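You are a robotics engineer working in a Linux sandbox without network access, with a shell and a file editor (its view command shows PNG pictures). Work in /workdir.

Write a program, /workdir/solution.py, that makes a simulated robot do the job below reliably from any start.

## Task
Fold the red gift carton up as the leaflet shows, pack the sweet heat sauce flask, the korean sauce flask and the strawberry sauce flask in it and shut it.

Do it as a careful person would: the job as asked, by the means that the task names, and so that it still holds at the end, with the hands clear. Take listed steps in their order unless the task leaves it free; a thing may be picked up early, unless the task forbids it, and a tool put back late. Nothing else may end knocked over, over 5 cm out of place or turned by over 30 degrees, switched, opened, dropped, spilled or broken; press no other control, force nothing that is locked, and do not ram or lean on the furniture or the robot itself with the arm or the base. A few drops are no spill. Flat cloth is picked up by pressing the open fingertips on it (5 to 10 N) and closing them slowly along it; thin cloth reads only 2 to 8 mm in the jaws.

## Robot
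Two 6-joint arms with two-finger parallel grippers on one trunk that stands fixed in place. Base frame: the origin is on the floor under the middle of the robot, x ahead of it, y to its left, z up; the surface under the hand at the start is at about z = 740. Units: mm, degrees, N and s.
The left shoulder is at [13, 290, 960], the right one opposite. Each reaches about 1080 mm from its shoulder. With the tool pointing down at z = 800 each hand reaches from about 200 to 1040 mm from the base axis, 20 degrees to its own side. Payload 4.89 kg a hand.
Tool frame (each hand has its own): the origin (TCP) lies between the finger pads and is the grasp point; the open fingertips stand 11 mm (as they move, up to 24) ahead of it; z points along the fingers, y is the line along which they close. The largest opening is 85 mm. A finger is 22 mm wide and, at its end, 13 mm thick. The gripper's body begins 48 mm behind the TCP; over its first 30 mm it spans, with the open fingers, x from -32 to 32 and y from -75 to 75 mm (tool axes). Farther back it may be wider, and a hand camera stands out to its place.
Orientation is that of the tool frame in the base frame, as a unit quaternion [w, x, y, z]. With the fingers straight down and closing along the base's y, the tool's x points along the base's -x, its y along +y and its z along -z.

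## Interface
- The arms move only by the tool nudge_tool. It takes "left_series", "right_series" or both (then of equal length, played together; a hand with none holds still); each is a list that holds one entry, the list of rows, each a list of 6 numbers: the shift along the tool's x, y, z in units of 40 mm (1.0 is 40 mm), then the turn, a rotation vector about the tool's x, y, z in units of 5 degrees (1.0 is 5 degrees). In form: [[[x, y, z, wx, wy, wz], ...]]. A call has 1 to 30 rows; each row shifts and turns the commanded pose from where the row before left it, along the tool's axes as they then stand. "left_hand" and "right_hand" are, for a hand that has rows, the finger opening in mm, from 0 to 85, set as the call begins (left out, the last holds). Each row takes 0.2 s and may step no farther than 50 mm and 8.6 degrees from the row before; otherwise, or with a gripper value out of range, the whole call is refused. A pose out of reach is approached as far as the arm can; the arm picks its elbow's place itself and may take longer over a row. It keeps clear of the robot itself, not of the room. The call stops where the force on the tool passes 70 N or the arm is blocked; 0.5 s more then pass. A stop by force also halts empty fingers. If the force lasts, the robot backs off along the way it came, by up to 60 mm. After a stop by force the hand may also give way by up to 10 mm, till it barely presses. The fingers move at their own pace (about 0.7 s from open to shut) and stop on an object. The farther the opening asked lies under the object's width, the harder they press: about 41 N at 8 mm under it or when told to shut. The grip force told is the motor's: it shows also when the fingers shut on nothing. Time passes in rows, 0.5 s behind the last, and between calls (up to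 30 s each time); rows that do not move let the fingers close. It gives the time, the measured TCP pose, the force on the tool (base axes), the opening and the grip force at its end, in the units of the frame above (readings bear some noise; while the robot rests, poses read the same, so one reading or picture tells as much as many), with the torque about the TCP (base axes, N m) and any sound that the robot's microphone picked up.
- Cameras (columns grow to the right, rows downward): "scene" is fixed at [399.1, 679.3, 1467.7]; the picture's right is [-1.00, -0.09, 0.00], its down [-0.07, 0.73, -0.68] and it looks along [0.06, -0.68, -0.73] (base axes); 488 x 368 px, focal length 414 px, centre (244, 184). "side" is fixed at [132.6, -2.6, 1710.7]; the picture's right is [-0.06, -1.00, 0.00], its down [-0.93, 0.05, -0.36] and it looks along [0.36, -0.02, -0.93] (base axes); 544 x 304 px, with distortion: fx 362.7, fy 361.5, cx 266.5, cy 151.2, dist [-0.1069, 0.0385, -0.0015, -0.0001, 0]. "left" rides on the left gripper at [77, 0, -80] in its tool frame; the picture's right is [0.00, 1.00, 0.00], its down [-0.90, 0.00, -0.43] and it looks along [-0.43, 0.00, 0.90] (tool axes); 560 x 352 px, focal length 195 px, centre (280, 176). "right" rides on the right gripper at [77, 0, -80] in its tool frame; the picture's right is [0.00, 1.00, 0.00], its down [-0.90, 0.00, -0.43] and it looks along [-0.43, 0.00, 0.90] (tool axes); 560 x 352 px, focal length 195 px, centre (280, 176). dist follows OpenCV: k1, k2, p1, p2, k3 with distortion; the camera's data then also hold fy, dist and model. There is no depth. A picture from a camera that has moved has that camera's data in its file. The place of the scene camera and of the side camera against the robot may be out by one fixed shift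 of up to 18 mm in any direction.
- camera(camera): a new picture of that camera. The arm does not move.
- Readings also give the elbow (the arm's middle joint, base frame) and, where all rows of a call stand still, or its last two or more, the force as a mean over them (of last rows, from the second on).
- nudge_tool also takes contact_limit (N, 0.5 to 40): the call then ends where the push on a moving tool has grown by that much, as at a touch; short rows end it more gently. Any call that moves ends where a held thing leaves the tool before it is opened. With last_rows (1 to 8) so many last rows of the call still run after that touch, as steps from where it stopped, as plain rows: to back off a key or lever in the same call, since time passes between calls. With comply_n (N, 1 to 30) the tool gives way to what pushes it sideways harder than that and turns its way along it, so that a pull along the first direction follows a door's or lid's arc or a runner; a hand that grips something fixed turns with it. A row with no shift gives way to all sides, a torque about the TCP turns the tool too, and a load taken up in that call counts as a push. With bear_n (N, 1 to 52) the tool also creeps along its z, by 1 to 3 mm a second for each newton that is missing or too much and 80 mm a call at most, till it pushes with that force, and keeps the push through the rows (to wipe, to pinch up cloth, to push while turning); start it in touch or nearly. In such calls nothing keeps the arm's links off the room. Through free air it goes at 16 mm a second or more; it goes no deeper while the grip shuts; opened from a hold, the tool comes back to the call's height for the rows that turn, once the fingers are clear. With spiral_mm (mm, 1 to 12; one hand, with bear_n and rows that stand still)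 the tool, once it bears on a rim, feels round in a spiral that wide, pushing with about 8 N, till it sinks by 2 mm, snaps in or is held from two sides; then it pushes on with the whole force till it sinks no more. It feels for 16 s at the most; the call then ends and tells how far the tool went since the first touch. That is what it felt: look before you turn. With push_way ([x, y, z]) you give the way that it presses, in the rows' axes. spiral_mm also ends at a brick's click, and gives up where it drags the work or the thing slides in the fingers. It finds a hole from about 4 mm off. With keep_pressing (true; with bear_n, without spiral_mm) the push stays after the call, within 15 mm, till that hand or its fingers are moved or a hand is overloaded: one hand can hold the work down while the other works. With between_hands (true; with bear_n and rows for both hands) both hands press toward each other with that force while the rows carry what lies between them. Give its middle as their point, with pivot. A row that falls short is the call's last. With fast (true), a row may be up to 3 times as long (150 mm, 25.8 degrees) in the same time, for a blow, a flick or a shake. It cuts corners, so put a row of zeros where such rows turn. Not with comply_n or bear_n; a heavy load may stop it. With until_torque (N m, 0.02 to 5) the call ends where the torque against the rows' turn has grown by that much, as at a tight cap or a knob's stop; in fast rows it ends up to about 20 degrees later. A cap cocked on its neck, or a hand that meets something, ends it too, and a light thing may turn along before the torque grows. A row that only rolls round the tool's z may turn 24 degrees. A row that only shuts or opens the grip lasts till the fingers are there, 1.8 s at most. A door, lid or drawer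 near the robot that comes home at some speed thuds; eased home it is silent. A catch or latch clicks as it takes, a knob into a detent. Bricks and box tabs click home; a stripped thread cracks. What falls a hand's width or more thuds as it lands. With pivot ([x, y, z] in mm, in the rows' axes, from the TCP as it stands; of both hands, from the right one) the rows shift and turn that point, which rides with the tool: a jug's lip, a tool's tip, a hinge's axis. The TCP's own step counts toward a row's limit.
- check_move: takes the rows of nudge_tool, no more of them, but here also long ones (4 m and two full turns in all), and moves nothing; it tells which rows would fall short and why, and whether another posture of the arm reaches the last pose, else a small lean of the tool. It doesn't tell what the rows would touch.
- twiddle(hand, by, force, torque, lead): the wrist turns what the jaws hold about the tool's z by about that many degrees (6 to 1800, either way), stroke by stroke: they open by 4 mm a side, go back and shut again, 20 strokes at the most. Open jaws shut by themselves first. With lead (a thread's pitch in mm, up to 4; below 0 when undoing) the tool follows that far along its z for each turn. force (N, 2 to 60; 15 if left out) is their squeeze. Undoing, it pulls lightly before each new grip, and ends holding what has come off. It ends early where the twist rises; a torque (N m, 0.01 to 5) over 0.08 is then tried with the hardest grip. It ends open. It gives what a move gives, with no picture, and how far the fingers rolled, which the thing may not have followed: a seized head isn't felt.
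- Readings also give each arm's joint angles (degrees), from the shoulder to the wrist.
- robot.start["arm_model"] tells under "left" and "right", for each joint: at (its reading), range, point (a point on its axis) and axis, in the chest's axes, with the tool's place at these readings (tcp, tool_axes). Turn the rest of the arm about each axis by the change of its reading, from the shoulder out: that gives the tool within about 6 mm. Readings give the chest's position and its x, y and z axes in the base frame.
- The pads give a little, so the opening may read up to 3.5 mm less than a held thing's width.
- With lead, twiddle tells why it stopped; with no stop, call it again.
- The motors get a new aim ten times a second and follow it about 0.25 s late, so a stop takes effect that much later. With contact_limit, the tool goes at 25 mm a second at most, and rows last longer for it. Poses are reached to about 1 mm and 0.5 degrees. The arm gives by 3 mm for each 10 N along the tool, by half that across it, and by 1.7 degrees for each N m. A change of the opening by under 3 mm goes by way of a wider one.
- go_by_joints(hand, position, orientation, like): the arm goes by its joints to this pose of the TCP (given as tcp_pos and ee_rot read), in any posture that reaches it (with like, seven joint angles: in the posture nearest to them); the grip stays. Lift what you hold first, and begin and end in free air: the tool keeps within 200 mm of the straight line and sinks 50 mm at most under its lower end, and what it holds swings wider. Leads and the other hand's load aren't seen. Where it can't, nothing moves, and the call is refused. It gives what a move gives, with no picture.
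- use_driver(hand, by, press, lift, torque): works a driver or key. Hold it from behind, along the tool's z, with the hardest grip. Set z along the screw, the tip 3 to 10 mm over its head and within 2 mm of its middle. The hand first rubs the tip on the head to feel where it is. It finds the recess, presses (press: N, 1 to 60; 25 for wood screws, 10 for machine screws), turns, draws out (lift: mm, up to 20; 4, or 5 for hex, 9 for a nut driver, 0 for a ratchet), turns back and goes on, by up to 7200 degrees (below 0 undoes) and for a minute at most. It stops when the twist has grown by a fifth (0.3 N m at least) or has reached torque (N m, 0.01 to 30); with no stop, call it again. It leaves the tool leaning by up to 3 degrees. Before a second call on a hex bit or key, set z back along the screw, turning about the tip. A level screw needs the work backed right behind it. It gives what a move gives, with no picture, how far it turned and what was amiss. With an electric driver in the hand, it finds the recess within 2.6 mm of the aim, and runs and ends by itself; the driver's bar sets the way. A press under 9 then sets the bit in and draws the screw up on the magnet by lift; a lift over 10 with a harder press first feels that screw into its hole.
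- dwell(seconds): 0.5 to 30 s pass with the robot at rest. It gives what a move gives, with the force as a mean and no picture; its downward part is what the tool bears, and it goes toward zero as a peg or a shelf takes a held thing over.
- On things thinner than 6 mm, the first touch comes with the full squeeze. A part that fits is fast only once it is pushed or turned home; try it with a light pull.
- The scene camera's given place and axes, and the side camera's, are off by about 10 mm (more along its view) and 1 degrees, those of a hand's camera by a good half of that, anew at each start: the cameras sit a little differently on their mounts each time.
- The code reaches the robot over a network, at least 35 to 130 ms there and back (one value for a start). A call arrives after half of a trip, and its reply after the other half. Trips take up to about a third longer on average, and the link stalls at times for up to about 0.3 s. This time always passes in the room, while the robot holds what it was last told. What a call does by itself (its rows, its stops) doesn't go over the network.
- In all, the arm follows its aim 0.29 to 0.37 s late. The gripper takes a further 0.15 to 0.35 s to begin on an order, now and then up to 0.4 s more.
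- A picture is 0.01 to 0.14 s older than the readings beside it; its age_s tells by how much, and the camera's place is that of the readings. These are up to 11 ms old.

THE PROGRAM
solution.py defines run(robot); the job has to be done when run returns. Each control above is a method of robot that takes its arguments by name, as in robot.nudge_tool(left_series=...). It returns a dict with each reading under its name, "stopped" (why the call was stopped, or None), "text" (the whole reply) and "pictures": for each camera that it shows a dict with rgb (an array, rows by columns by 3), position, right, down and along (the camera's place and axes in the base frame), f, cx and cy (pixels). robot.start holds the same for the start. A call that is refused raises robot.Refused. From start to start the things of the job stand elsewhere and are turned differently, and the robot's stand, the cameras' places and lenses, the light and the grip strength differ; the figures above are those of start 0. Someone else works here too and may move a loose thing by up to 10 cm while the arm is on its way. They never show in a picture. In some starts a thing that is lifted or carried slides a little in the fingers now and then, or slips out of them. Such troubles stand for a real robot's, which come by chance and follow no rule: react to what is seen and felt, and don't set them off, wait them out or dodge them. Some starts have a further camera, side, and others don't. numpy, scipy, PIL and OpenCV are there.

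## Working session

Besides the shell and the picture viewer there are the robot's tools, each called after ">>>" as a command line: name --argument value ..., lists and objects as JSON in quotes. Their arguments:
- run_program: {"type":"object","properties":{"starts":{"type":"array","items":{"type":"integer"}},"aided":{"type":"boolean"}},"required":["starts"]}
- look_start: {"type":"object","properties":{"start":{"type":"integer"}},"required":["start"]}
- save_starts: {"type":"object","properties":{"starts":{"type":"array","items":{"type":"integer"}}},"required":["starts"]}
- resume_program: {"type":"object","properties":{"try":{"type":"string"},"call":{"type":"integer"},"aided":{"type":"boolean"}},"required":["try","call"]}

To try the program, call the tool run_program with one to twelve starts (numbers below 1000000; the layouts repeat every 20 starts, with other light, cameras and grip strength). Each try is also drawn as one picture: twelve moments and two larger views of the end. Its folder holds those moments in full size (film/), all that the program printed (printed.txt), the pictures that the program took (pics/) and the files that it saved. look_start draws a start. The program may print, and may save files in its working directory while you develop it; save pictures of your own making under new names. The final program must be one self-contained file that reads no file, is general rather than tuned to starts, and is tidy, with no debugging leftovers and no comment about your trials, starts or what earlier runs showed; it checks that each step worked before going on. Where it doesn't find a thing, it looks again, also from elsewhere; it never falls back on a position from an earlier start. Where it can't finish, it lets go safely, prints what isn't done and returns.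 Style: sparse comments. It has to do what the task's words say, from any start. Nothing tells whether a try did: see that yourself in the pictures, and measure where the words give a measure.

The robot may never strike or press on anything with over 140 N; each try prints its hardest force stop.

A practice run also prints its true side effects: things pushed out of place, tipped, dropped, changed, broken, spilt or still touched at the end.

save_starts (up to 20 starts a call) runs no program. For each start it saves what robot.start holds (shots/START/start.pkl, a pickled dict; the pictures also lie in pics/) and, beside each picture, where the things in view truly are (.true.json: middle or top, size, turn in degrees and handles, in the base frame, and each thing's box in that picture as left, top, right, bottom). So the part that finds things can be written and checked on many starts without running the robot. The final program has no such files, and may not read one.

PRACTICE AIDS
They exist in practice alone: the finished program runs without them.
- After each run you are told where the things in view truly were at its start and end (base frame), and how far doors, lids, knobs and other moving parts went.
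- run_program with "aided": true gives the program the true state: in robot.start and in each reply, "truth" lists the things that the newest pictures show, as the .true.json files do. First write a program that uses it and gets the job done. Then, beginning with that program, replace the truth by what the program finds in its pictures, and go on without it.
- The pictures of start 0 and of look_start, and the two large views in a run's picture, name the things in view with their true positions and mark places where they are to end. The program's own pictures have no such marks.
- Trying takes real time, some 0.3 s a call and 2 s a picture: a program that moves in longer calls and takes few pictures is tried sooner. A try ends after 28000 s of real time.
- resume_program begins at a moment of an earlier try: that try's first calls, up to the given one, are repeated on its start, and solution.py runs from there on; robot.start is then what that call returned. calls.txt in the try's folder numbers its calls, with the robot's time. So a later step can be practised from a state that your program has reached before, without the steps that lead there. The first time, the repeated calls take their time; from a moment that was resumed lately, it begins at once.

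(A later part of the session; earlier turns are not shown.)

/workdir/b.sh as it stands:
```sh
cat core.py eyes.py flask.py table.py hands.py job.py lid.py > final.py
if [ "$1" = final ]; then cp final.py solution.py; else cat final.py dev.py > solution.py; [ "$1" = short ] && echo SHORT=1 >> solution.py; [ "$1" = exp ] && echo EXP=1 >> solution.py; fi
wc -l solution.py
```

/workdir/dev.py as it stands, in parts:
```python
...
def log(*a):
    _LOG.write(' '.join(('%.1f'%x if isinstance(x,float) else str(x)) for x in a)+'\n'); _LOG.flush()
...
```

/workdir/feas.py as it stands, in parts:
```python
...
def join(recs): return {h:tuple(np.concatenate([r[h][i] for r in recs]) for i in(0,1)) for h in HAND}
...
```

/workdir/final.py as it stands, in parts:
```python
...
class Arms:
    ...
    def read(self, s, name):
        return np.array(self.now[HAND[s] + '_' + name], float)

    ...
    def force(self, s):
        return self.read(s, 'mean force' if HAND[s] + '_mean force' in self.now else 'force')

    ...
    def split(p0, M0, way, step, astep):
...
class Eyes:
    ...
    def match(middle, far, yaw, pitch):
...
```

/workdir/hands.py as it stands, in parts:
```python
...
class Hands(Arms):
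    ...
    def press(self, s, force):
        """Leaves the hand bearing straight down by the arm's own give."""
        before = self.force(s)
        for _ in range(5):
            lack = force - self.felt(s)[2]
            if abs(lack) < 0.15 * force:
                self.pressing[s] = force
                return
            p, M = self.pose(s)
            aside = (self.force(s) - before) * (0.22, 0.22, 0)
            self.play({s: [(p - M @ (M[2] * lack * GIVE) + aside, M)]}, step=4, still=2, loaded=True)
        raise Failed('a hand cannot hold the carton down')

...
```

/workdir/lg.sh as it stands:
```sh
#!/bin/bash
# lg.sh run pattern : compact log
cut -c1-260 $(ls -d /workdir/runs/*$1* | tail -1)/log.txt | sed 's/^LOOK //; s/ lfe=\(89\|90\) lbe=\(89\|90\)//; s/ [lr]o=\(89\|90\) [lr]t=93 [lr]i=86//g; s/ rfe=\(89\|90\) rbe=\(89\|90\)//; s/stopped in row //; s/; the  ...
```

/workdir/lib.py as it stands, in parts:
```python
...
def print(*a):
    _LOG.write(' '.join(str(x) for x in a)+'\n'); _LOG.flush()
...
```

```bash
cd /workdir; for s in 400 401 402 403 404 405 406 407 408 409 410 411; do echo "== $s"; ./lg.sh 055_start$s | grep -E 'STOP|TXT|DREW|None|moved [1-9][0-9]' | grep -v 'click' | cut -c1-170; done
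```

```text
== 400
 STOP 5 (right hand): the held thing left the tool
 STOP 2 (right hand): the held thing left the tool
 STOP 2 (right hand): the held thing left the tool
 STOP 3 (right hand): the held thing left the tool
 STOP 2 (left hand): the held thing left the tool
 STOP 9 (left hand): the held thing left the tool
== 401
 STOP 5 (right hand): the held thing left the tool
 STOP 2 (right hand): the held thing left the tool
 STOP 2 (right hand): the held thing left the tool
 STOP 3 (right hand): the held thing left the tool
 STOP 3 (right hand): the held thing left the tool
 STOP 2 (left hand): the held thing left the tool
 STOP 1 (left hand): the held thing left the tool
== 402
 STOP 4 (right hand): the held thing left the tool
 STOP 2 (right hand): the held thing left the tool
 STOP 3 (right hand): the held thing left the tool
 STOP 3 (right hand): the held thing left the tool
 STOP 2 (right hand): the held thing left the tool
 STOP 4 (left hand): the held thing left the tool
 STOP 3 (left hand): the held thing left the tool
 STOP 8 (left hand): the held thing left the tool
== 403
 STOP 1 (right hand): the held thing left the tool
 STOP 1 (left hand): the held thing left the tool
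 STOP 1 (right hand): the held thing left the tool
 STOP 5 (right hand): the held thing left the tool
 STOP 1 (left hand): the held thing left the tool
 STOP 3 (right hand): the held thing left the tool
 STOP 4 (right hand): the held thing left the tool
 STOP 5 (right hand): the held thing left the tool
 STOP 1 (left hand): the held thing left the tool
 STOP 3 (left hand): the held thing left the tool
 STOP 3 (left hand): the held thing left the tool
 STOP 2 (left hand): the held thing left the tool
 STOP 2 (left hand): the held thing left the tool
== 404
drag:772 p8 t22 0.95 [431.5 175.1 -73.5] moved 17 err [0.1 0.5] 0.5 |
 STOP 2 (right hand): the held thing left the tool
 STOP 5 (right hand): the held thing left the tool
 STOP 4 (right hand): the held thing left the tool
 STOP 3 (right hand): the held thing left the tool
 STOP 3 (right hand): the held thing left the tool
 STOP 5 (right hand): the held thing left the tool
 STOP 3 (left hand): the held thing left the tool
FLASK korean stow:1150 None ([517.0, 233.0, 839.0], -89.0, 3)
== 405
 STOP 2 (right hand): the held thing left the tool
 STOP 3 (right hand): the held thing left the tool
 STOP 6 (right hand): the held thing left the tool
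 STOP 3 (right hand): the held thing left the tool
 STOP 1 (left hand): the held thing left the tool
 STOP 4 (left hand): the held thing left the tool
take_lid:1211 p94 t593 0.77 [527.9 236.8 -91.5] moved 10 err [1.3 -2.1] -2.5 | fr=90 ba=90(86) li=2 rw=89(95)
 STOP 9 (left hand): the held thing left the tool
== 406
drag:772 p8 t24 0.94 [445. 304. -87.5] moved 25 err [-0.1 -1. ] 0.5 |
 STOP 1 (right hand): the held thing left the tool
 STOP 2 (left hand): the held thing left the tool
 STOP 4 (left hand): the held thing left the tool
 STOP 9 (left hand): the held thing left the tool
== 407
 STOP 2 (right hand): the held thing left the tool
 STOP 4 (right hand): the held thing left the tool
 STOP 3 (right hand): the held thing left the tool
 STOP 4 (left hand): the held thing left the tool
 STOP 14 (right hand): the held thing left the tool
== 408
 STOP 3 (right hand): the held thing left the tool
 STOP 2 (left hand): the held thing left the tool
 STOP 4 (left hand): the held thing left the tool
== 409
 STOP 2 (right hand): the held thing left the tool
 STOP 3 (right hand): the held thing left the tool
 STOP 2 (left hand): the held thing left the tool
== 410
 STOP 2 (right hand): the held thing left the tool
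 STOP 2 (left hand): the held thing left the tool
 STOP 2 (left hand): the held thing left the tool
== 411
drag:772 p8 t20 0.97 [653. 224.2 -15.4] moved 26 err [-0.7 -1. ] -0.4 |
drag:772 p12 t36 0.97 [600. 234.7 -57.2] moved 55 err [0.5 -1.5] -0.2 |
drag:772 p16 t50 0.97 [561.5 249. -82. ] moved 19 err [0.9 -0.6] -0.0 |
 STOP 2 (right hand): the held thing left the tool
 STOP 2 (right hand): the held thing left the tool
 STOP 4 (right hand): the held thing left the tool
 STOP 4 (left hand): the held thing left the tool
 STOP 10 (right hand): the held thing left the tool
 STOP 4 (left hand): the held thing left the tool
```

```bash
cd /workdir; cat job.py
```

```text
class Walls(Hands):
    """Folds the blank into an open box."""

    def survey(self):
        views = []
        for x, z, roll in ((560, 1020, 0), (470, 1050, -25), (400, 1000, 20), (640, 1080, 25), (450, 1100, 0)):
            ways = {s: [(vec(x, 110 - s * 215, z), turn(EZ, s * roll) @ tool(-EX))] for s in HAND}
            self.play(ways, {s: 85 for s in HAND})
            views += [self.picture(s) for s in HAND]
            if len(views) > 4:
                q = self.eyes.search(views[2:], np.r_[500, 200, self.q[2:]], 280, range(-230, 130, 8), 14)
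                self.eyes.mounts[:] = 0
                fit = self.eyes.fit(views, q, np.r_[20, 20, 6, self.q[3:] + 0.01], calibrate=True)
                if fit.share > 0.75 and fit.score > 200:
                    self.q = fit.q
                    self.table = Table(self.eyes.learn_wood(views, fit.q), self.eyes.shape, fit.q)
                    return
        raise Failed('the flat carton is not to be seen')

    def calibrate(self):
        views = []
        for k in range(3):
            self.approach({s: (vec(s * 150, 15 * k, 130), tool((-EY, s * EX, s * EX + EY)[k]), 85) for s in HAND}, 100)
            views += self.views
        self.q = self.eyes.fit(views, self.q, np.r_[10, 10, 3, 0 * self.q[3:] + 0.01], calibrate=True).q

    def drag(self, goal, flat):
        """Slides the blank by pressing on it with both hands, at spots that suit both arms."""
        start = self.q[:3].copy()
        goal = start + (goal - start) * min(1, 54 / max(1, abs(goal[2] - start[2])))
        end = goal + (goal - start) * min(0.12, 12 / Table.apart(goal, start))

        def frame(t):
            x, y, yaw = start + (end - start) * t
            return vec(x, y, TABLE), turn(EZ, yaw)

        def strain(pair):
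            worst = 0
            for origin, C in map(frame, (0, 0.5, 1)):
                at = {s: origin + C @ p for s, p in pair.items()}
                far = [np.hypot(at[s][0] - 60, at[s][1] + 420 * s) for s in HAND]
                edge = self.table.front + 25 - min(at[s][0] for s in HAND)
                worst = max(worst, 400 - min(far), max(far) - 840, 220 - at[L][1] + at[R][1], edge)
            return worst

        spots = [vec(s * u, v, 0) for u, v in ((138, 0), (100, -85), (100, 85), (50, 170), (0, -90), (0, 0)) for s in HAND]
        spots = min(({L: p, R: q} for p in spots for q in spots), key=strain) if flat else {s: s * EX * 138 for s in HAND}
        M = frame(0.5)[1].T @ tool(-EX)
        self.travel({s: (spots[s] + EZ * 30, M, 0) for s in HAND})
        self.look()
        if Table.apart(start, self.q[:3]) > 20:
            return
        self.play({s: [self.world(spots[s] + EZ * 4.5, M, 0)] for s in HAND})
        self.play({s: [] for s in HAND}, still=5, bear_n=15)
        held = {s: self.local(self.pose(s)[0]) for s in HAND}
        far = max(np.linalg.norm(frame(1)[0] + frame(1)[1] @ held[s] - self.pose(s)[0]) for s in HAND)
        way = [frame(t) for t in steps(0, 1, 5 / far)]
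        self.play({s: [(origin + C @ held[s], C @ self.axes(s)) for origin, C in way] for s in HAND}, loaded=True)
        self.play({s: [(self.pose(s)[0] + EZ * h, self.pose(s)[1]) for h in (8, 90)] for s in HAND}, loaded=True)
        self.q[:3] = goal
        self.look(shift=12)

    def bring(self, flat):
        """Slides the blank to where there is room to raise the back wall (flat) or the other walls."""
        table = self.table
        goal = table.goal(False, vec(515, 250, -86))
        if flat:
            goal = table.goal(True, goal)
        for tries in range(8):
            if table.cramp(self.q[:3], flat) < max(-4, table.cramp(goal, flat) + 6) + 2 * tries:
                return
            self.drag(table.way(self.q[:3], goal) if flat else goal, flat)
        raise Failed('the carton does not slide to a free place')

    @staticmethod
    def over(s, x, gap, lean, y=0):
        return vec(s * x, y, 20), tool(s * EX, s * EX * tan(lean)), gap

    def hold_side(self, s, height=130):
        tip, M, gap = self.over(s, 141, 64, 30)
        self.travel({s: (tip, M, min(gap, self.gap[s]))}, height)
        if self.gap[s] < gap:
            self.go(s, [(tip, M)], gap, still=2)
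        self.hold_down(s)

    def pinch_flap(self):
        for _ in range(3):
            if self.angle('flap') < 15:
                M = tool(-EY, -EY * tan(1))
                self.approach({R: self.over(R, 10, 0, 25, 10), L: (vec(0, 304, 15), M, 0)}, restore=partial(self.bring, True))
                self.hold_down(R, 42)
                self.raise_edge(L, vec(0, 287, 0), EY, (64.5, 62, 62), M)
                self.expect({'flap': 28})
            M = tool(-EX, EY * tan(20))
            self.travel({L: (vec(0, 261.5, 19) - M[:, 2] * 35, M, 50), R: self.over(R, 141, 0, 30)}, 60)
            self.hold_side(R, 10)
            if self.confirm('flap', 15, 60, 0):
                self.go(L, [(vec(0, 261.5, 19), M), (vec(0, 235.2, 37.2), M)], step=12)
                self.grip(L, 0)
                if self.on_card(L):
                    return
                self.go(L, [(self.tip(L) - M[:, 2] * 40, M)], 50, wait=3)
        raise Failed('the tuck flap cannot be gripped')

    def back_wall(self):
        """Raises the back wall by the lid, whose own crease is bent backward so that it stays out of the way."""
        root = vec(0, 51.5, 1.5)

        def axes(deg):
            return tool(-EX, EY * tan(90 - deg))

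        def taut(chain, flap, r):
            return root + 170.7 * wall_way(chain) + r * wall_way(flap), axes(flap)

        def at(wall, lid, d=92):
            return root + 71 * wall_way(wall) + d * wall_way(lid), axes(lid)

        self.bring(True)
        self.calibrate()
        self.bring(True)
        self.pinch_flap()
        r = np.linalg.norm(self.tip(L)[1:] - (222.2, 1.5))
        self.go(L, sweep(taut, 6, (2, 70, r - 4), (50, 70, r), (112, 112, r), (130, 114, r)))
        self.go(L, sweep(taut, 6, (130, 114, r), (112, 112, r), (64, 83, r)))
        self.go(L, [taut(64, 83, -5)], 26, wait=3, step=12)
        self.go(L, [at(63, 66)], 0, still=3)
        if not self.on_card(L):
            raise Failed('the lid has left the fingers')
        self.go(L, sweep(at, 6, (63, 66), (59, 56), (63, 45), (72, 45), (90, 50), (125, 70), (153, 84)))
        if self.felt(L)[2] < 9:
            raise Failed('the lid folds instead of the back wall')
        self.go(L, [], still=16, bear_n=52)
        self.go(L, sweep(at, 6, (160, 84), (135, 66), (85, 50)))
        p, M = at(85, 56, 182)
        self.go(L, [at(85, 50, 110), (p, M), (p - EX * 100, M)], 40, wait=2, step=30)
        self.expect({'back': 85, 'lid': -40, 'flap': 2, 'left back ear': -39, 'right back ear': -39})
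        if not self.confirm('back', 68, 105, 60):
            raise Failed('the back wall does not stand')

    def front_wall(self):
        def at(deg):
            A = tool(-EY, vec(0.2, -np.interp(deg, (60, 120, 170), (0.2, 0.12, 0.1)), 0))
            p = self.behind(vec(-28, -51.5, 1.5), vec(0, -cos(deg), sin(deg)), vec(0, -sin(deg), -cos(deg)), 71, 56, A)
            return p + A[:, 2] * min(0, p[2] - 10), A

        def on_edge(deg):
            return vec(-34, -51.5 - 71 * cos(deg), 5.5 + 71 * sin(deg)), tool(-EY, EX * 0.2)

        self.bring(False)
        for _ in range(3):
            if self.angle('front') < 15:
                M = tool(-EY, EY * tan(1))
                self.approach({L: self.over(L, 42, 44, 40, -2)}, restore=partial(self.bring, False))
                self.approach({R: (vec(-30, -139.5, 15), M, 0)}, 90)
                self.hold_down(L, 42)
                self.raise_edge(R, vec(-30, -122.5, 0), -EY, (71, 69, 69), M)
                self.expect({'front': 30})
                self.hold_side(L, 10)
            if self.confirm('front', 15, 110, 0):
                first = self.angle('front') - 8
                p, A = at(first)
                self.go(R, [(p - EY * 20 + EZ * 30, A), (p - EY * 20, A)] + [at(t) for t in steps(first, 126, 8)])
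                self.go(R, [on_edge(t) for t in (133, 138, 143, 148, 153)], step=8)
                self.go(R, [], still=16, bear_n=45, push_way=-EZ)
                self.go(R, [on_edge(t) for t in (150, 143, 138, 133)], step=8)
                self.go(R, [at(t) for t in steps(126, 78, 7)])
                self.shift(R, -EY * 15)
                self.expect({'front': 92, 'left front ear': -40, 'right front ear': -40})
                if self.confirm('front', 78, 110, 65, 35):
                    return
        raise Failed('the front wall does not stand')

    @staticmethod
    def fork(s, f, deg, lean=8, r=33, off=0, out=0, slant=0):
        """Fingertips astride the ear of side s on the back (f = 1) or front (f = -1) wall, which leans outward."""
        up, inward = vec(0, f * sin(lean), cos(lean)), vec(0, -f * cos(lean), sin(lean))
        u, v = (s * EX * cos(a) + inward * sin(a) for a in (deg, max(deg, -15)))
        z = -up * cos(slant) - v * sin(slant)
        x = f * (v * cos(slant) - up * sin(slant))
        h = 43 - 7 * min(slant / 30, 1)
        return vec(80 * s, 51.5 * f, 1.5) + u * r + up * h - inward * off - z * out, np.c_[x, np.cross(z, x), z]

    def ear(self, s, f):
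        """Swings an ear in between the loosely shut fingers, and far beyond its place, since it springs back."""
        def at(deg, **more):
            slant = np.interp(deg, (10, 80), (46, 0)) if f > 0 else 0
            r = np.interp(deg, (10, 80, 105, 135), (28, 32, 32, 41))
            p, M = self.fork(s, f, deg, np.interp(deg, (100, 150), (8, 4)), r, slant=slant, **more)
            return p, turn(EX, np.interp(deg, (90, 135), (0, 16)) * (f > 0)) @ M

        name = HAND[s] + (' back ear' if f > 0 else ' front ear')
        for _ in range(3):
            first = self.angle(name)
            if first > 10:
                self.approach({s: (*at(first, out=45), 34)}, 150)
                self.go(s, [at(first)], step=20)
            elif f > 0:
                first = 0
                self.approach({s: (*at(0, off=18, out=55), 56)}, 150)
                self.go(s, [at(0, off=18)], step=20)
                self.go(s, [at(0, off=2)], 30, step=8)
            else:
                first = -15
                self.approach({s: (*at(-36, out=40), 50)}, 85)
                self.go(s, [at(-36), at(-15)], step=20)
            self.go(s, [at(first)], 6, still=2)
            self.go(s, [at(t) for t in steps(first, 154, 7)])
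            self.go(s, [at(t) for t in steps(154, 86, 7)] + [at(86, out=20), at(86, out=42)], 10)
            self.expect({name: 78})
            if self.confirm(name, 60, 110, 45, 10, -35):
                return
        raise Failed('the %s does not stay in' % name)

    def ears(self):
        self.travel({R: self.over(R, 141, 64, 30)})
        for s in (L, R):
            self.hold_side(-s, 10 if s == L else 130)
            self.ear(s, 1)
            self.ear(s, -1)

    def under(self, s, gap, root, bend, lean):
        """Where the outer finger bears on the inner wall, with the outer wall and the fold above it at these angles."""
        def u(deg):
            return s * EX * cos(deg) + EZ * sin(deg)

        A = tool(-EY, s * EX * tan(lean))
        hinge = s * EX * 83.3 + EZ * 1.5 + 70.8 * u(root) + 7 * u(root + bend / 4)
        p = self.behind(hinge, u(root + bend), u(root + bend - 90), 68, 45, A, 6.5 if gap else 13)
        return p + (u(-lean) * (gap / 2 + 6.5) if gap else 0), A

    def swing(self, s, gap, *stations):
        self.go(s, sweep(partial(self.under, s, gap), 7, *stations), step=18)

    @staticmethod
    def floor(s):
        return vec(s * 30, 0, 20), tool(-EY, s * EX * 0.25), 0

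    def outer_wall(self, s):
        out = s * EX
        outer, top, inner = (HAND[s] + part for part in (' outer', ' top', ' inner'))
        for _ in range(3):
            if self.angle(inner) < 15:
                M = tool(out, -out * tan(1))
                self.approach({-s: self.floor(-s), s: (out * 246.5 + EZ * 15, M, 28)}, 100 if s == L else 150, -s)
                self.hold_down(-s, 42)
                self.raise_edge(s, out * 229.5, out, (75, 67, 66), M)
                self.expect({inner: 27})
            root = max(0, self.angle(outer) - 3)
            p, A = self.under(s, 0, root, 22, 35)
            p[2] = max(p[2], 11)
            self.travel({s: (p + out * 25, A, 0)}, 60)
            if self.confirm(inner, 15, 70, 0):
                self.go(s, [(p, A)], step=15)
                self.swing(s, 0, (root, 22, 35), (root + 14, 48, 35), (44, 58, 22), (86, 60, 26), (44, 30, 22))
                self.shift(s, out * 25 + EZ * 10)
                self.expect({outer: 36, inner: 27})
                self.expect({top: 2}, 1, 0.5)
                if self.confirm(outer, 24, 60, 15, 0):
                    return
        raise Failed('the %s wall does not come up' % outer)

    def outer_walls(self):
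        for s in (L, R):
            self.outer_wall(s)

    def roll(self, s):
        """Stands the outer wall up and rolls the inner one over the ears, until it lies in the fingers' fork."""
        def rest():
            return self.angle(side + ' outer') + 4, self.angle(side + ' top') + self.angle(side + ' inner') - 3, 22

        out, side = s * EX, HAND[s]
        p, A = self.under(s, 66, *rest())
        self.approach({s: (p + out * 24, A, 24)}, 150)
        p, A = self.under(s, 66, *rest())
        self.go(s, [(p + out * 24, A)], 66, still=1)
        self.go(s, [(p, A)], step=18)
        self.swing(s, 66, rest(), (55, 56, 22), (86, 68, 26), (90, 92, 20))
        self.go(s, [(out * 63 + EZ * 60, tool(-EY, out * tan(16)))], 48, step=6)
        self.expect({side + ' outer': 89, side + ' top': 11, side + ' inner': 95, side + ' back ear': 90, side + ' front ear': 90}, 3)

    def seat(self, f):
        """Stands the back or front wall upright by its left ear, so that its ears lie low under the side's fold."""
        name, hinge, back = 'back' if f > 0 else 'front', vec(0, 51.5 * f, 1.5), turn(EX, -7.5 if f > 0 else 5)
        for least in (81, 80, 78):
            self.approach({L: (*self.fork(L, f, 80, 12, 30, out=42), 30)}, 85)
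            self.go(L, [self.fork(L, f, 80, 12, 30)], step=20)
            self.go(L, [self.fork(L, f, 88, 12, 30)], 0, still=3)
            lean = 12
            for limit in (6, 8, 11):
                if lean > 0:
                    self.go(L, [self.fork(L, f, 88, t, 30) for t in steps(lean, -14, 1.6)], contact_limit=limit)
                    lean = np.degrees(np.arcsin(-f * self.axes(L)[1, 2]))
            self.go(L, [(hinge + back @ (self.tip(L) - hinge), back @ self.axes(L))], astep=2)
            self.go(L, [(self.tip(L) + EZ * h, self.axes(L)) for h in (3, 45)], 26, wait=3, step=22)
            self.expect({name: 85}, 5)
            if self.confirm(name, least, 100):
                return
        raise Failed('the %s wall does not stay upright' % name)

    def tuck(self, s):
        out, M = s * EX, tool(-EY)
        self.clicks = 0
        self.go(s, [(out * 62 + EZ * 36, M)], step=6)
        for gap in (36, 24, 16):
            self.go(s, [(out * (87 - gap / 2) + EZ * 34, M)], gap, still=1)
        self.go(s, [self.astride(s)], step=6)

    @staticmethod
    def astride(s):
        return vec(s * 79.5, 22, 24), tool(-EY, -EY * tan(25))

    def bear(self, s, gap, force):
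        for _ in range(3):
            self.go(s, [], gap, still=6, bear_n=force, keep_pressing=True, push_way=-EZ)
            if self.felt(s)[2] > 0.7 * force or self.clicks:
                break

    def latch(self, s):
        """Bears on the fold with the palm while the fingers squeeze the tab over its slot and then let it sink."""
        side = HAND[s]
        for k in range(6):
            if k and not self.clicks:
                self.go(s, [self.astride(s)], 20, wait=2, step=6)
                self.go(s, [self.astride(s)], 2, still=3)
            for gap, force in ((2, 12), (2, 40), (9, 48), (13, 48)) if k % 2 else ((17, 20), (10, 46), (2, 12), (2, 36), (13, 48)):
                if not self.clicks:
                    self.bear(s, gap, force)
        if not self.clicks:
            raise Failed('the %s tab does not click home' % side)
        self.expect({side + ' outer': 90, side + ' top': 93, side + ' inner': 86, side + ' back ear': 89, side + ' front ear': 89}, 0.5, 0)

    def unpress(self, s):
        self.go(s, [(self.tip(s) + EZ * 6, self.axes(s))], 36, wait=3, still=1)
        self.go(s, [(s * EX * 76 + EZ * 100 - EY * 12, self.axes(s))], step=20)
        self.travel({s: self.park(s)}, 150)

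    def park(self, s):
        return vec(s * 235, -20, 170), tool(-EY), self.gap[s]

    def slide(self, goal):
        """Slides the box along the table by the wall that the right hand holds."""
        tip, M = self.tip(R) + EZ * 2, self.axes(R)
        self.go(R, [(tip, M)], still=1)
        self.q[:3] = goal
        self.go(R, [(tip, M)], step=12, astep=2)

    def inner_walls(self):
        self.roll(R)
        self.seat(1)
        self.seat(-1)
        self.travel({L: self.floor(L)}, 85)
        self.hold_down(L)
        self.tuck(R)
        self.latch(R)
        self.bear(R, 0, 35)
        self.roll(L)
        self.tuck(L)
        self.latch(L)
        self.unpress(L)
        self.look()
        self.slide(vec(525, 235, -88))
        self.unpress(R)
        self.look(*({side + ' outer': 55, side + ' top': 30, side + ' inner': 70} for side in HAND.values()), shift=6)
        if min(self.angle(side + ' outer') for side in HAND.values()) < 80:
            raise Failed('a side wall has sprung open')
```

```bash
cd /workdir; sed -i 's/        before = self.force(s)\n        for _ in range(5):/XX/' hands.py; python3 - <<'E'
s=open('hands.py').read()
a="        before = self.force(s)\n        for _ in range(5):"
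assert a in s
open('hands.py','w').write(s.replace(a,"        before = self.force(s)\n        for _ in range(12):"))
E
./b.sh final; tail -5 runs/055_start403/calls.txt | cut -c1-300; ls runs/055_start403 runs/055_start403/pics | head -20; cat eyes.py table.py
```

```text
1356 solution.py
362 617.5 s nudge_tool
363 618.9 s nudge_tool
364 620.2 s nudge_tool
365 624.2 s nudge_tool
366 629.0 s nudge_tool
runs/055_start403:
calls.txt
film
film.png
log.txt
pics
printed.txt
snaps.pkl
solution.py

runs/055_start403/pics:
000_left.json
000_left.png
000_right.json
000_right.png
000_scene.json
000_scene.png
000_side.json
000_side.png
002_left.json


def arc(x, y, r, a, b):
    return [(x + r * cos(t), y + r * sin(t)) for t in np.linspace(a, b, 7)]


def whole(half):
    return half + [(-x, y) for x, y in half[::-1]]


def blank():
    """The flat carton's panels: name, parent, a point of the crease, the way the panel runs from it, outline."""
    panels = [('floor', None, (0, 0), (0, 1), whole([(83.3, -51.5), (83.3, 51.5)])),
              ('front', 'floor', (0, -51.5), (0, -1), whole(arc(0, -122.5, 11, 90, 0) + [(80, -122.5), (80, -51.5)])),
              ('back', 'floor', (0, 51.5), (0, 1), whole([(80, 51.5), (80, 122.5)])),
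              ('lid', 'back', (0, 122.5), (0, 1), whole([(72, 122.5), (72, 222.2)])),
              ('flap', 'lid', (0, 222.2), (0, 1), whole([(66.5, 222.2)] + arc(46.5, 267, 20, 0, 90)))]
    ear = [(80, 54), (127, 54), (127, 105), (101, 120.5), (80, 120.5)]
    wing = [(72, 124), (85, 128), (100, 137), (115, 149.5), (134, 168), (134, 193), (72, 215)]
    for s, side in HAND.items():
        for name, parent, x, outline in (
                ('front ear', 'front', 80, [(u, -v) for u, v in ear]), ('back ear', 'back', 80, ear), ('wing', 'lid', 72, wing),
                ('outer', 'floor', 83.3, [(83.3, -52.5), (154.1, -52.5), (154.1, 52.5), (83.3, 52.5)]),
                ('top', side + ' outer', 154.1, [(154.1, -49), (161.1, -49), (161.1, 49), (154.1, 49)]),
                ('inner', side + ' top', 161.1, [(161.1, -48.7), (229.5, -46), (229.5, 46), (161.1, 48.7)])):
            panels.append((side + ' ' + name, parent, (s * x, 0), (s, 0), [(s * u, v) for u, v in outline]))
    return panels


class Shape:
    """The carton's state is x, y, yaw and then the angle of each crease."""

    def __init__(self):
        names, parents, points, ways, outlines = zip(*blank())
        self.index = {name: k + 2 for k, name in enumerate(names) if k}
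        self.parents = [name and names.index(name) for name in parents]
        self.points = np.c_[points, np.full(len(names), 1.5)]
        self.hinges = np.cross(np.c_[ways, np.zeros(len(names))], EZ)
        self.carries = np.eye(len(names))
        rim = []
        for k, outline in enumerate(outlines):
            if k:
                self.carries[k] += self.carries[self.parents[k]]
            corners = np.c_[outline, np.full(len(outline), 1.5)]
            ahead = np.roll(corners, -1, 0)
            sense = np.sign(np.cross(corners, ahead)[:, 2].sum())
            for a, b in zip(corners, ahead):
                n = max(1, round(np.linalg.norm(b - a) / 5))
                rim += [np.r_[a + (b - a) * i / n, unit(b - a), sense * np.cross(unit(b - a), EZ), k, i] for i in range(n)]
        rim = np.array(rim)
        self.rim, self.along, self.out = rim[:, :3], rim[:, 3:6], rim[:, 6:9]
        self.panel, self.straight = rim[:, 9].astype(int), rim[:, 10] > 0

    def fold(self, q):
        """Each panel's turn and shift from the flat blank to the base frame."""
        turns = Rot.from_rotvec(self.hinges * np.radians(q[2:, None])).as_matrix()
        A, b = [turn(EZ, q[2])], [vec(q[0], q[1], TABLE)]
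        for k, j in list(enumerate(self.parents))[1:]:
            b.append(b[j] + A[j] @ (self.points[k] - turns[k] @ self.points[k]))
            A.append(A[j] @ turns[k])
        return np.array(A), np.array(b)

    def inside(self, q, inset=5):
        A, b = self.fold(q)
        return (each(A[self.panel], self.rim - self.out * inset) + b[self.panel])[self.straight]


def each(A, v):
    return np.einsum('nij,nj->ni', A, v)


def sample(image, uv):
    uv = (uv - 0.5).astype(np.float32)
    return cv2.remap(image, uv[..., 0], uv[..., 1], cv2.INTER_LINEAR, borderValue=0)


def morph(mask, how, size):
    return cv2.morphologyEx(mask.astype(np.uint8), how, np.ones((size, size), np.uint8)) > 0


class View:
    """A hand camera's picture. mount corrects the camera's given place and axes, wood is the table's hue in it."""

    def __init__(self, s, picture, mount, wood):
        self.s, self.picture, self.mount = s, picture, mount
        self.f, self.middle = picture['f'], vec(picture['cx'], picture['cy'])
        self.rgb = cv2.GaussianBlur(picture['rgb'].astype(np.float32), (0, 0), 0.6)
        self.size = self.rgb.shape[1::-1]
        self.tint = tint = -np.diff(np.log(self.rgb + 6), axis=2) - np.float32(wood)
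        self.red = morph(tint[..., 0] > 0.36, cv2.MORPH_OPEN, 2)
        self.wood = (abs(tint[..., 0] - 0.04) < 0.14) & (abs(tint[..., 1] - 0.03) < 0.13) & (self.rgb[..., 0] > 40)
        dark = (self.rgb[..., 0] < 48) & ~self.red
        self.open = morph(np.pad(~morph(dark, cv2.MORPH_OPEN, 6)[1:-1, 1:-1], 1), cv2.MORPH_ERODE, 11)
        self.contrast = self.rgb[..., 0] - self.rgb[..., 1] * np.exp(wood[0] + 0.1)

    def place(self):
        axes = np.array([self.picture[k] for k in ('right', 'down', 'along')], float)
        return self.picture['position'] + self.mount[:3] @ axes, Rot.from_rotvec(np.radians(-self.mount[3:])).as_matrix() @ axes

    def pixels(self, points):
        """Where points lie in the picture, and in the camera's own frame."""
        origin, axes = self.place()
        c = (points - origin) @ axes.T
        return self.middle + self.f * c[..., :2] / np.maximum(c[..., 2:], 1), c

    def lookup(self, image, points):
        uv, c = self.pixels(points)
        u, v = np.moveaxis(np.floor(uv).astype(int), -1, 0)
        seen = (c[..., 2] > 10) & (u >= 0) & (u < self.size[0]) & (v >= 0) & (v < self.size[1])
        return image[v * seen, u * seen] * seen

    def cast(self, uv, height):
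        origin, axes = self.place()
        rays = np.c_[(uv - self.middle) / self.f, np.ones(len(uv))] @ axes
        return origin + rays * (TABLE + height - origin[2]) / rays[:, 2:]


Fit = namedtuple('Fit', 'q doubt share score')


class Eyes:
    """Fits the folded carton's outline to the edges of the red in the hand cameras' pictures."""

    def __init__(self):
        self.shape = Shape()
        self.mounts = np.zeros((2, 6))
        self.wood = {s: vec(0.2, 0.24) for s in HAND}

    def view(self, s, picture):
        return View(s, picture, self.mounts[int(s > 0)], self.wood[s])

    def learn_wood(self, views, q):
        """Takes the table's hue in each camera from round the flat blank."""
        around = self.shape.inside(q, -25)
        for s in HAND:
            tints = [view.tint[tuple(view.pixels(around)[0][view.lookup(view.open & ~view.red, around)].astype(int).T[::-1])]
                     for view in views if view.s == s]
            if sum(map(len, tints)) > 20:
                self.wood[s] = self.wood[s] + np.median(np.concatenate(tints), axis=0)
        return [self.view(view.s, view.picture) for view in views]

    def outline(self, view, A, b):
        """The carton's faces as the camera sees them: their rims' points and pixels, and the area that they cover."""
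        shape = self.shape
        facing = np.sign(((view.place()[0] - b) * A[:, :, 2]).sum(1) - 1.5)
        P = each(A[shape.panel], shape.rim + np.outer(facing[shape.panel] * 1.5, EZ)) + b[shape.panel]
        uv, c = view.pixels(P)
        cover = np.zeros(view.size[::-1], np.uint8)
        for k in range(len(A)):
            corners = uv[(shape.panel == k) & (c[:, 2] > 12)]
            if len(corners) > 2:
                cv2.fillPoly(cover, [np.round((corners - 0.5) * 8).astype(np.int32)], 1, shift=3)
        return P, uv, c, cover

    def edges(self, view, q, span):
        """For points of the outline: how far the red's edge lies off, its slopes by state and mount, its spread."""
        shape = self.shape
        A, b = shape.fold(q)
        P, uv, c, cover = self.outline(view, A, b)
        along, out = (view.pixels(P + each(A[shape.panel], d) * 0.5)[0] - uv for d in (shape.along, shape.out))
        n = along[:, ::-1] * (1, -1) / (np.linalg.norm(along, axis=1, keepdims=True) + 1e-9)
        n *= np.sign((n * out).sum(1, keepdims=True))
        scale = view.f / np.maximum(c[:, 2], 1)
        probes = uv[:, None] + n[:, None] * np.stack([scale * 0 + 2, scale + 3, 3 * scale + 4], 1)[..., None]
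        use = shape.straight & (c[:, 2] > 25) & (abs(uv - view.middle) < view.middle - 4).all(1)
        use &= (sample(cover, probes) == 0).all(1) & (sample(cover, (uv - 3 * n)[None])[0] > 0)
        use &= sample(view.open.astype(np.uint8), uv[None])[0] > 0
        if not use.any():
            return np.zeros(0), np.zeros((0, len(q) + 6)), np.zeros(0)
        P, uv, c, n, scale, panel = P[use], uv[use], c[use], n[use], scale[use], shape.panel[use]

        far = int(min(60, span * scale.max() + 2))
        t = np.arange(-far - 4, far + 5)
        line = uv[:, None] + n[:, None] * t[:, None]
        red, level, clear = (sample(image.astype(np.float32), line) for image in (view.red, view.contrast, view.open))
        step = sum(red[:, 4 - i:len(t) - 4 - i] - red[:, 4 + i:len(t) - 4 + i] for i in (1, 2, 3, 4)) / 4
        step *= (clear[:, 4:-4] > 0.5) & (abs(t[4:-4]) <= span * scale[:, None] + 2)
        best = np.argmax(step - 0.2 * abs(t[4:-4]) / far, 1)
        rows = np.arange(len(uv))[:, None]
        near = best[:, None] + np.arange(1, 8)
        drop = np.maximum(level[rows, near - 1] - level[rows, near + 1], 0) ** 2 + 1e-6
        off = np.where(step[rows[:, 0], best] > 0.6, (drop * t[near]).sum(1) / drop.sum(1), np.inf)

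        by_camera = scale[:, None] * np.c_[n, -(n * c[:, :2]).sum(1) / c[:, 2]]
        by_place = by_camera @ view.place()[1]
        axes, points = each(A, shape.hinges), each(A, shape.points) + b
        axes[0] = EZ
        by_crease = (np.cross(axes, P[:, None] - points) * by_place[:, None]).sum(2) * shape.carries[panel]
        slopes = np.c_[by_place[:, :2], np.radians(by_crease), -by_camera, np.radians(np.cross(by_camera, c))]
        return off, slopes, np.hypot(0.6, 0.5 * scale)

    def fit(self, views, guess, doubt, calibrate=False):
        """The likeliest state near guess; with calibrate, the cameras' mounts are fitted along."""
        q, size = guess.copy(), len(guess)
        prior = np.r_[doubt, np.tile((6, 6, 6, 0.7, 0.7, 0.7), 2) if calibrate else np.full(12, 1e-4)] ** -2.0
        for span in (16, 11, 7, 4.5, 3, 2, 1.5, 1.5):
            H, g = np.diag(prior), prior * np.r_[guess - q, -self.mounts.ravel() * calibrate]
            hits = total = 0
            for view in views:
                off, slopes, spread = self.edges(view, q, span)
                hits, total = hits + np.sum(abs(off) < 3.5 * spread), total + len(off)
                found = np.isfinite(off)
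                off, slopes, spread = off[found], slopes[found], spread[found]
                w = 1 / (1 + (off / spread / span) ** 2) ** 2 / (2.5 * spread) ** 2
                part = np.r_[:size, size + 6 * (view.s > 0) + np.arange(6)]
                H[np.ix_(part, part)] += slopes.T @ (slopes * w[:, None])
                g[part] += slopes.T @ (w * off)
            change = np.linalg.solve(H, g)
            q += change[:size]
            self.mounts += change[size:].reshape(2, 6) * calibrate
        return Fit(q, np.sqrt(np.diag(np.linalg.inv(H)))[:size], hits / (total + 5), 2 * hits - total)

    def favour(self, views, q, other):
        """By how many pixels the red's area speaks for the state other rather than for q."""
        votes = 0
        for view in views:
            a, b = (self.outline(view, *self.shape.fold(state))[3] > 0 for state in (q, other))
            votes += np.where(view.red == b, 1, -1)[morph(a != b, cv2.MORPH_ERODE, 3) & view.open].sum()
        return votes

    def search(self, views, q, far, yaws, pitch):
        """The place within far of the state's own where most of the carton falls on red."""
        ticks = np.arange(-far, far + 1, pitch)
        shifts = np.stack(np.meshgrid(ticks, ticks, [0]), -1).reshape(-1, 1, 3)
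        best = -np.inf, q
        for yaw in yaws:
            turned = q + np.eye(len(q))[2] * yaw
            points = self.shape.inside(turned)[::7] + shifts
            score = sum(view.lookup(view.red * 1 - view.wood, points).sum(1) for view in views)
            if score.max() > best[0]:
                turned[:2] += shifts[score.argmax(), 0, :2]
                best = score.max(), turned
        return best[1]


class Table:
    """The free top of the table, as seen while the blank lay flat, and the places on it where the arms can work."""
    CELL, CORNER = 5, vec(100, -700)

    def __init__(self, views, shape, q):
        x, y = self.CORNER[:, None, None] + self.CELL * np.mgrid[:220, :340]
        cells = np.stack([x, y, np.full(x.shape, TABLE)], -1)
        free = np.any([morph(view.lookup(view.wood, cells), cv2.MORPH_OPEN, 4) for view in views], 0).astype(np.uint8)
        points = self.cell(shape.inside(q, -8)[:, :2])[:, ::-1].astype(np.int32).copy()
        for k in range(len(shape.parents)):
            cv2.fillConvexPoly(free, cv2.convexHull(points[shape.panel[shape.straight] == k]), 1)
        free = morph(morph(free, cv2.MORPH_CLOSE, 3), cv2.MORPH_OPEN, 5)
        parts = cv2.connectedComponents(free.astype(np.uint8), connectivity=4)[1]
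        free = parts == parts[tuple(self.cell(q[:2]))]
        strip = np.where(free, x, np.nan)[:, (y[0] > 150) & (y[0] < 450) & free.any(0)]
        self.front, self.back = np.median(np.nanmin(strip, 0)), np.median(np.nanmax(strip, 0))
        free &= x <= self.back
        self.things = self.distance(free | (x < self.front + 30))
        self.tall = self.distance(free | (x < self.back - 255))
        self.outline = cv2.convexHull(np.float32(shape.rim[:, :2]))[:, 0]
        self.outline = np.r_[self.outline, shape.rim[::8, :2]]

    def cell(self, points):
        return np.clip(np.round((points - self.CORNER) / self.CELL).astype(int), 0, (219, 339))

    def distance(self, free):
        outside, inside = (cv2.distanceTransform(m.astype(np.uint8), cv2.DIST_L2, 5) for m in (free, ~free))
        return (outside - inside) * self.CELL

    def room(self, field, points, poses):
        """How far points of the carton's frame keep from the things of field, for each pose."""
        x, y, yaw = np.moveaxis(poses, -1, 0)[..., None]
        u, v = np.transpose(points)
        cells = self.cell(np.stack([x + u * cos(yaw) - v * sin(yaw), y + u * sin(yaw) + v * cos(yaw)], -1))
        return field[cells[..., 0], cells[..., 1]].min(-1)

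    def cramp(self, poses, flat):
        """By how much a pose misses what raising the back wall (flat) or the other walls needs, in mm."""
        x, y, yaw = np.moveaxis(poses, -1, 0)
        if flat:
            body = np.r_[self.outline, [(80, 310)]]
            limits = [x + np.interp(yaw, (-90, -75, -60, -45), (424, 412, 376, 318)) - self.back, x - 560, 400 - x, y - 380,
                      y - 230 - 1.3 * (x - 400) - 3.5 * (yaw + 90), 4 * (-92 - yaw), 4 * (yaw + 55), self.front + 140 - x]
        else:
            body = np.r_[self.outline[self.outline[:, 1] < 53], [(255, 15), (255, -15), (-255, 0)]]
            arm = (325, 45), (275, 70), (225, 88), (175, 120), (125, 120), (75, 120)
            limits = [x + 335 - self.back, 490 - x, x - 590, y + 0.75 * (x - 515) + 2 * (yaw + 84) - 375, y - 330 - 5.5 * (yaw + 92),
                      4 * (-94 - yaw), 4 * (yaw + 78), self.front + 152 - x, 170 - y, -self.room(self.tall, arm, poses)]
        return np.max(limits + [10 - self.room(self.things, body, poses)], 0)

    def goal(self, flat, near):
        poses = np.mgrid[400:591:8, 170:381:8, -92:-55:2.0].reshape(3, -1).T
        return poses[np.argmin(np.maximum(self.cramp(poses, flat), -22) + 0.03 * self.apart(poses, near))]

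    @staticmethod
    def apart(a, b):
        return np.linalg.norm((a - b) * (1, 1, 4), axis=-1)

    def way(self, start, goal):
        """The pose to slide the flat blank to next: the goal, or one from which the goal has a free way."""
        def rub(a, b):
            poses = a + (b - a) * np.linspace(0.1, 1, 10)[:, None, None]
            return np.maximum(enough - self.room(self.things, self.outline, poses), self.front + 130 - poses[..., 0]).max(0).clip(0)

        enough = min(14, self.room(self.things, self.outline, np.array([start, goal])).min() - 3)
        stops = np.mgrid[380:701:20, 170:431:20, 0:0.8:0.25].reshape(3, -1).T
        stops[:, 2] = start[2] + (goal[2] - start[2]) * stops[:, 2]
        stops = stops[self.apart(stops, start) > 30]
        cost = np.maximum(rub(start, stops), rub(stops, goal)) + 0.02 * (self.apart(start, stops) + self.apart(stops, goal))
        return goal if rub(start, goal[None])[0] + 0.02 * self.apart(start, goal) < cost.min() + 4 else stops[cost.argmin()]
```

```bash
cd /workdir; python3 - <<'E'
import re,glob,collections
# longest run of consecutive press steps, and number of repeats of each retry loop, per start
for f in sorted(glob.glob('runs/05[345]*/log.txt')):
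    L=open(f).read().split('\n'); best=(0,''); n=0; last=''
    for l in L:
        m=re.match(r'\s+(\S+) (hold_down|keep_hold|press) ',l); k=m and m.group(1)
        n=n+1 if k and k==last else 1; last=k
        if k: best=max(best,(n,k))
    c=collections.Counter(l.split()[1].split(':')[0] for l in L if l.startswith('LOOK'))
    low=min((float(l.split()[4]),l.split()[1]) for l in L if l.startswith('LOOK'))
    print(f[5:17],best,low,' '.join('%s%d'%(k[:7],v) for k,v in c.items() if k in('pinch_flap','front_wall','ear','outer_wall','seat','wing','close','raise_edge','drag')))
E
```

```text
053_start361 (5, 'pinch_flap:799') (0.79, 'roll:981') drag4 pinch_f2 front_w4 ear8 outer_w6 seat4 wing2 close1
053_start362 (5, 'hold_rim:1227') (0.67, 'take_lid:1190') pinch_f2 drag2 front_w4 ear8 outer_w6 seat4 wing2 close1
053_start364 (5, 'raise_lid:1173') (0.61, 'outer_wall:952') drag4 pinch_f2 front_w4 ear8 outer_w6 seat4 wing2 close1
053_start367 (5, 'raise_lid:1173') (0.64, 'roll:981') drag4 pinch_f2 front_w4 ear8 outer_w6 seat4 wing2 close2
053_start370 (5, 'raise_lid:1173') (0.39, 'take_lid:1190') drag4 pinch_f2 front_w4 ear8 outer_w6 seat4 wing2 close1
053_start375 (4, 'pinch_flap:799') (0.8, 'outer_wall:960') pinch_f2 drag2 front_w4 ear8 outer_w6 seat4
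053_start378 (5, 'pinch_flap:799') (0.79, 'ear:907') drag2 pinch_f2 front_w4 ear8 outer_w6 seat4 wing2 close1
053_start379 (5, 'pinch_flap:799') (0.61, 'outer_wall:952') drag2 pinch_f2 front_w4 ear8 outer_w6 seat4 wing2 close1
054_start381 (5, 'hold_side:792') (0.72, 'roll:981') drag4 pinch_f2 front_w4 ear8 outer_w6 seat4
054_start383 (5, 'hold_side:792') (0.6, 'outer_wall:952') pinch_f2 drag2 front_w4 ear8 outer_w6 seat4 wing2 close1
054_start386 (5, 'outer_wall:953') (0.79, 'ear:912') drag4 pinch_f2 front_w4 ear8 outer_w6 seat4 wing2 close2
054_start387 (5, 'pinch_flap:799') (0.78, 'outer_wall:960') drag4 pinch_f2 front_w4 ear8 outer_w6 seat4 wing2 close1
054_start389 (5, 'hold_side:792') (0.8, 'ear:907') drag2 pinch_f2 front_w4 ear8 outer_w6 seat4 wing2 close1
054_start392 (5, 'raise_lid:1191') (0.73, 'outer_wall:952') drag6 pinch_f2 front_w4 ear8 outer_w6 seat4 wing2
054_start395 (5, 'raise_lid:1191') (0.61, 'outer_wall:952') pinch_f2 drag2 front_w4 ear8 outer_w6 seat4 wing2 close1
054_start398 (5, 'raise_lid:1191') (0.7, 'stow:1145') drag2 pinch_f2 front_w4 ear8 outer_w6 seat4 wing2 close1
055_start400 (5, 'pinch_flap:802') (0.79, 'pinch_flap:801') drag2 pinch_f2 front_w4 ear8 outer_w6 seat4 wing2 close1
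055_start401 (5, 'hold_side:795') (0.77, 'roll:984') drag4 pinch_f2 front_w4 ear8 outer_w6 seat4 wing2 close1
055_start402 (5, 'raise_lid:1194') (0.84, 'hold_rim:1247') pinch_f2 drag2 front_w4 ear8 outer_w6 seat4 wing2 close1
055_start403 (6, 'raise_lid:1194') (0.76, 'roll:984') pinch_f2 drag2 front_w4 ear8 outer_w6 seat4
055_start404 (5, 'raise_lid:1194') (0.83, 'ear:910') drag4 pinch_f2 front_w4 ear8 outer_w6 seat4 wing2 close1
055_start405 (5, 'hold_side:795') (0.74, 'ear:910') drag4 pinch_f2 front_w4 ear8 outer_w6 seat4 wing2 close1
055_start406 (5, 'raise_lid:1194') (0.78, 'roll:984') drag6 pinch_f2 front_w4 ear8 outer_w6 seat4 wing2 close1
055_start407 (5, 'hold_rim:1248') (0.79, 'outer_wall:969') drag4 pinch_f2 front_w4 ear8 outer_w6 seat4 wing2 close1
055_start408 (5, 'raise_lid:1194') (0.62, 'outer_wall:955') drag4 pinch_f2 front_w4 ear8 outer_w6 seat4 wing2 close1
055_start409 (5, 'raise_lid:1194') (0.79, 'stow:1148') drag2 pinch_f2 front_w4 ear8 outer_w6 seat4 wing2 close1
055_start410 (6, 'raise_lid:1194') (0.69, 'outer_wall:955') drag4 pinch_f2 front_w4 ear8 outer_w6 seat4
055_start411 (5, 'pinch_flap:802') (0.73, 'take_lid:1211') drag10 pinch_f2 front_w4 ear8 outer_w6 seat4 wing2 close1
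```

```bash
cd /workdir; for r in 053_start370 053_start362 055_start411 055_start405; do ./lg.sh $r | grep -E '^take_lid|^wing' | cut -c1-170; echo; done; for r in 053_start364 054_start383 055_start408; do ./lg.sh $r | grep -E '^outer_wall' | cut -c1-170|head -5; echo; done; grep -h '^LOOK take_lid' runs/05[3-5]*/log.txt | awk '{print $5}' | sort | tr '\n' ' '
```

```text
wing:1212 p92 t613 0.93 [531.9 234.2 -87.1] moved 2 err [-0.1 0.9] -0.1 | fr=85 ba=87 li=5 rw=94
take_lid:1190 p94 t620 0.39 [531.9 234.2 -87.1] moved 0 err [-0.1 0.9] -0.1 | fr=85 ba=87 li=5 rw=94
wing:1212 p96 t646 0.86 [531.4 234.8 -87. ] moved 1 err [0.2 0.4] 0.0 | fr=84 ba=87 lw=88(94) rw=93

wing:1212 p92 t613 0.88 [532.5 238.5 -89. ] moved 2 err [-0.5 0.5] 0.0 | fr=86 ba=86 li=4 rw=94
take_lid:1190 p94 t622 0.67 [527.1 239.5 -94.2] moved 22 err [-1.2 -5. ] -5.2 | fr=91 ba=88 li=8 rw=94
take_lid:1190 p96 t623 0.79 [534.5 237.6 -88.8] moved 23 err [0.5 2.5] 0.2 | fr=84 ba=91(86) li=10(5) rw=94
take_lid:1190 p98 t624 0.89 [534.9 236.5 -88.6] moved 1 err [1.5 2.9] 0.4 | fr=83 ba=91(86) li=9(5) rw=94
wing:1212 p100 t651 0.91 [532.5 236.5 -88.5] moved 3 err [0.5 0.4] -0.5 | fr=84 ba=87 lw=88(96) rw=94

wing:1233 p108 t681 0.96 [531.5 236.6 -89.3] moved 2 err [-0.6 0.6] -0.3 | fr=85 ba=87 li=3 rw=92
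take_lid:1211 p110 t688 0.73 [532.2 235.6 -89.5] moved 1 err [0.4 0.1] -0.5 | fr=84 ba=87 li=5 rw=92
wing:1233 p112 t714 0.91 [531.3 236.6 -89.6] moved 1 err [0.4 0.3] -0.6 | fr=83 ba=87 li=4 lw=88(93) rw=93

wing:1233 p92 t585 0.92 [530.4 239.1 -89.2] moved 1 err [-1.1 0.4] -0.2 | fr=87 ba=87 li=4 rw=91(95)
take_lid:1211 p94 t593 0.77 [527.9 236.8 -91.5] moved 10 err [1.3 -2.1] -2.5 | fr=90 ba=90(86) li=2 rw=89(95)
wing:1233 p96 t619 0.88 [528.8 238.9 -91.7] moved 2 err [1. 0.8] -0.7 | fr=86 ba=88 li=3 lw=88(94) rw=93

outer_wall:952 p50 t290 0.86 [512.8 251.8 -90.6] moved 0 err [1.2 -0.2] 0.4 | fr=77 ba=67 li=-44 lfe=76 lbe=78 rfe=75 rbe=74
outer_wall:960 p52 t318 0.93 [514.1 253.7 -90.9] moved 3 err [0.3 0.1] 0.1 | fr=78 ba=68 li=-44 lfe=76 lbe=78 li=24 rfe=75 rbe=72
outer_wall:966 p54 t326 0.84 [513.5 255.3 -90.4] moved 3 err [-0.3 -0.5] 0.6 | fr=77 ba=68 li=-44 lfe=76 lbe=78 lo=41(36) li=27 rfe=73 rbe=72(75)
outer_wall:952 p56 t332 0.61 [522.6 252.1 -91. ] moved 10 err [1.7 9.6] -0.0 | fr=73 ba=71 li=-44 lfe=76 lbe=73(79) lo=41(35) li=27 rfe=73 rbe=71(75)
outer_wall:960 p58 t357 0.97 [515.5 252.8 -91.1] moved 7 err [1.2 1.6] -0.1 | fr=75 ba=68 li=-44 lfe=76 lbe=74(79) lo=35 li=27 rfe=74 rbe=75 ri=22

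outer_wall:952 p46 t280 0.60 [524.4 253. -85.8] moved 8 err [-1.5 7.5] 0.2 | fr=74 ba=75(70) li=-49(-45) lfe=80(74) lbe=73(78) rfe=75 rbe=74
outer_wall:960 p48 t307 0.97 [518.5 252.9 -86.4] moved 6 err [0.1 0.5] 0.6 | fr=77 ba=71 li=-45 lfe=80(74) lbe=75 li=25 rfe=75 rbe=75
outer_wall:966 p50 t315 0.95 [518.8 252.4 -86.2] moved 1 err [0.7 0.7] 0.8 | fr=77 ba=71 li=-45 lfe=80(74) lbe=74(78) lo=38 li=24 rfe=75 rbe=77
outer_wall:952 p52 t321 0.91 [516.9 250.9 -86.5] moved 3 err [1.1 -0.2] 0.5 | fr=77 ba=70 li=-45 lfe=80(74) lbe=76 lo=38 li=24 rfe=75 rbe=76
outer_wall:960 p54 t346 0.92 [518. 252.7 -86.4] moved 2 err [0.3 -0.1] 0.6 | fr=76 ba=71 li=-45 lfe=80(74) lbe=76 lo=38 li=24 rfe=75 rbe=76 ri=25

outer_wall:955 p50 t274 0.62 [525. 252.5 -86.3] moved 6 err [-1.2 5.1] -0.3 | fr=77 ba=74(70) li=-49 lfe=80(76) lbe=72 rfe=78 rbe=71(75)
outer_wall:963 p52 t304 0.84 [520.9 252.5 -86.3] moved 4 err [-1.5 ] -0.3 | fr=78 ba=71 li=-46 lfe=80(75) lbe=75 li=25 rfe=75 rbe=71
outer_wall:969 p54 t311 0.96 [521.5 252.6 -86.4] moved 1 err [-0.6 0.5] -0.4 | fr=77 ba=71 li=-45 lfe=79(76) lbe=76 lo=37 li=26 rfe=75 rbe=71
outer_wall:955 p56 t317 0.93 [520. 250.5 -86.5] moved 3 err [0.5 -0.1] -0.5 | fr=78 ba=69 li=-45 lfe=80(76) lbe=74 lo=37 li=26 rfe=74 rbe=73
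outer_wall:963 p58 t343 0.91 [521. 250.6 -86.5] moved 1 err [0.4 -0. ] -0.5 | fr=79 ba=70 li=-45 lfe=80(76) lbe=74 lo=37 li=27 rfe=74 rbe=74 ri=23

0.39 0.67 0.73 0.76 0.77 0.79 0.79 0.81 0.81 0.82 0.85 0.86 0.87 0.88 0.88 0.89 0.90 0.90 0.91 0.92 0.92 0.92 0.93 0.93 0.94 0.94 
```

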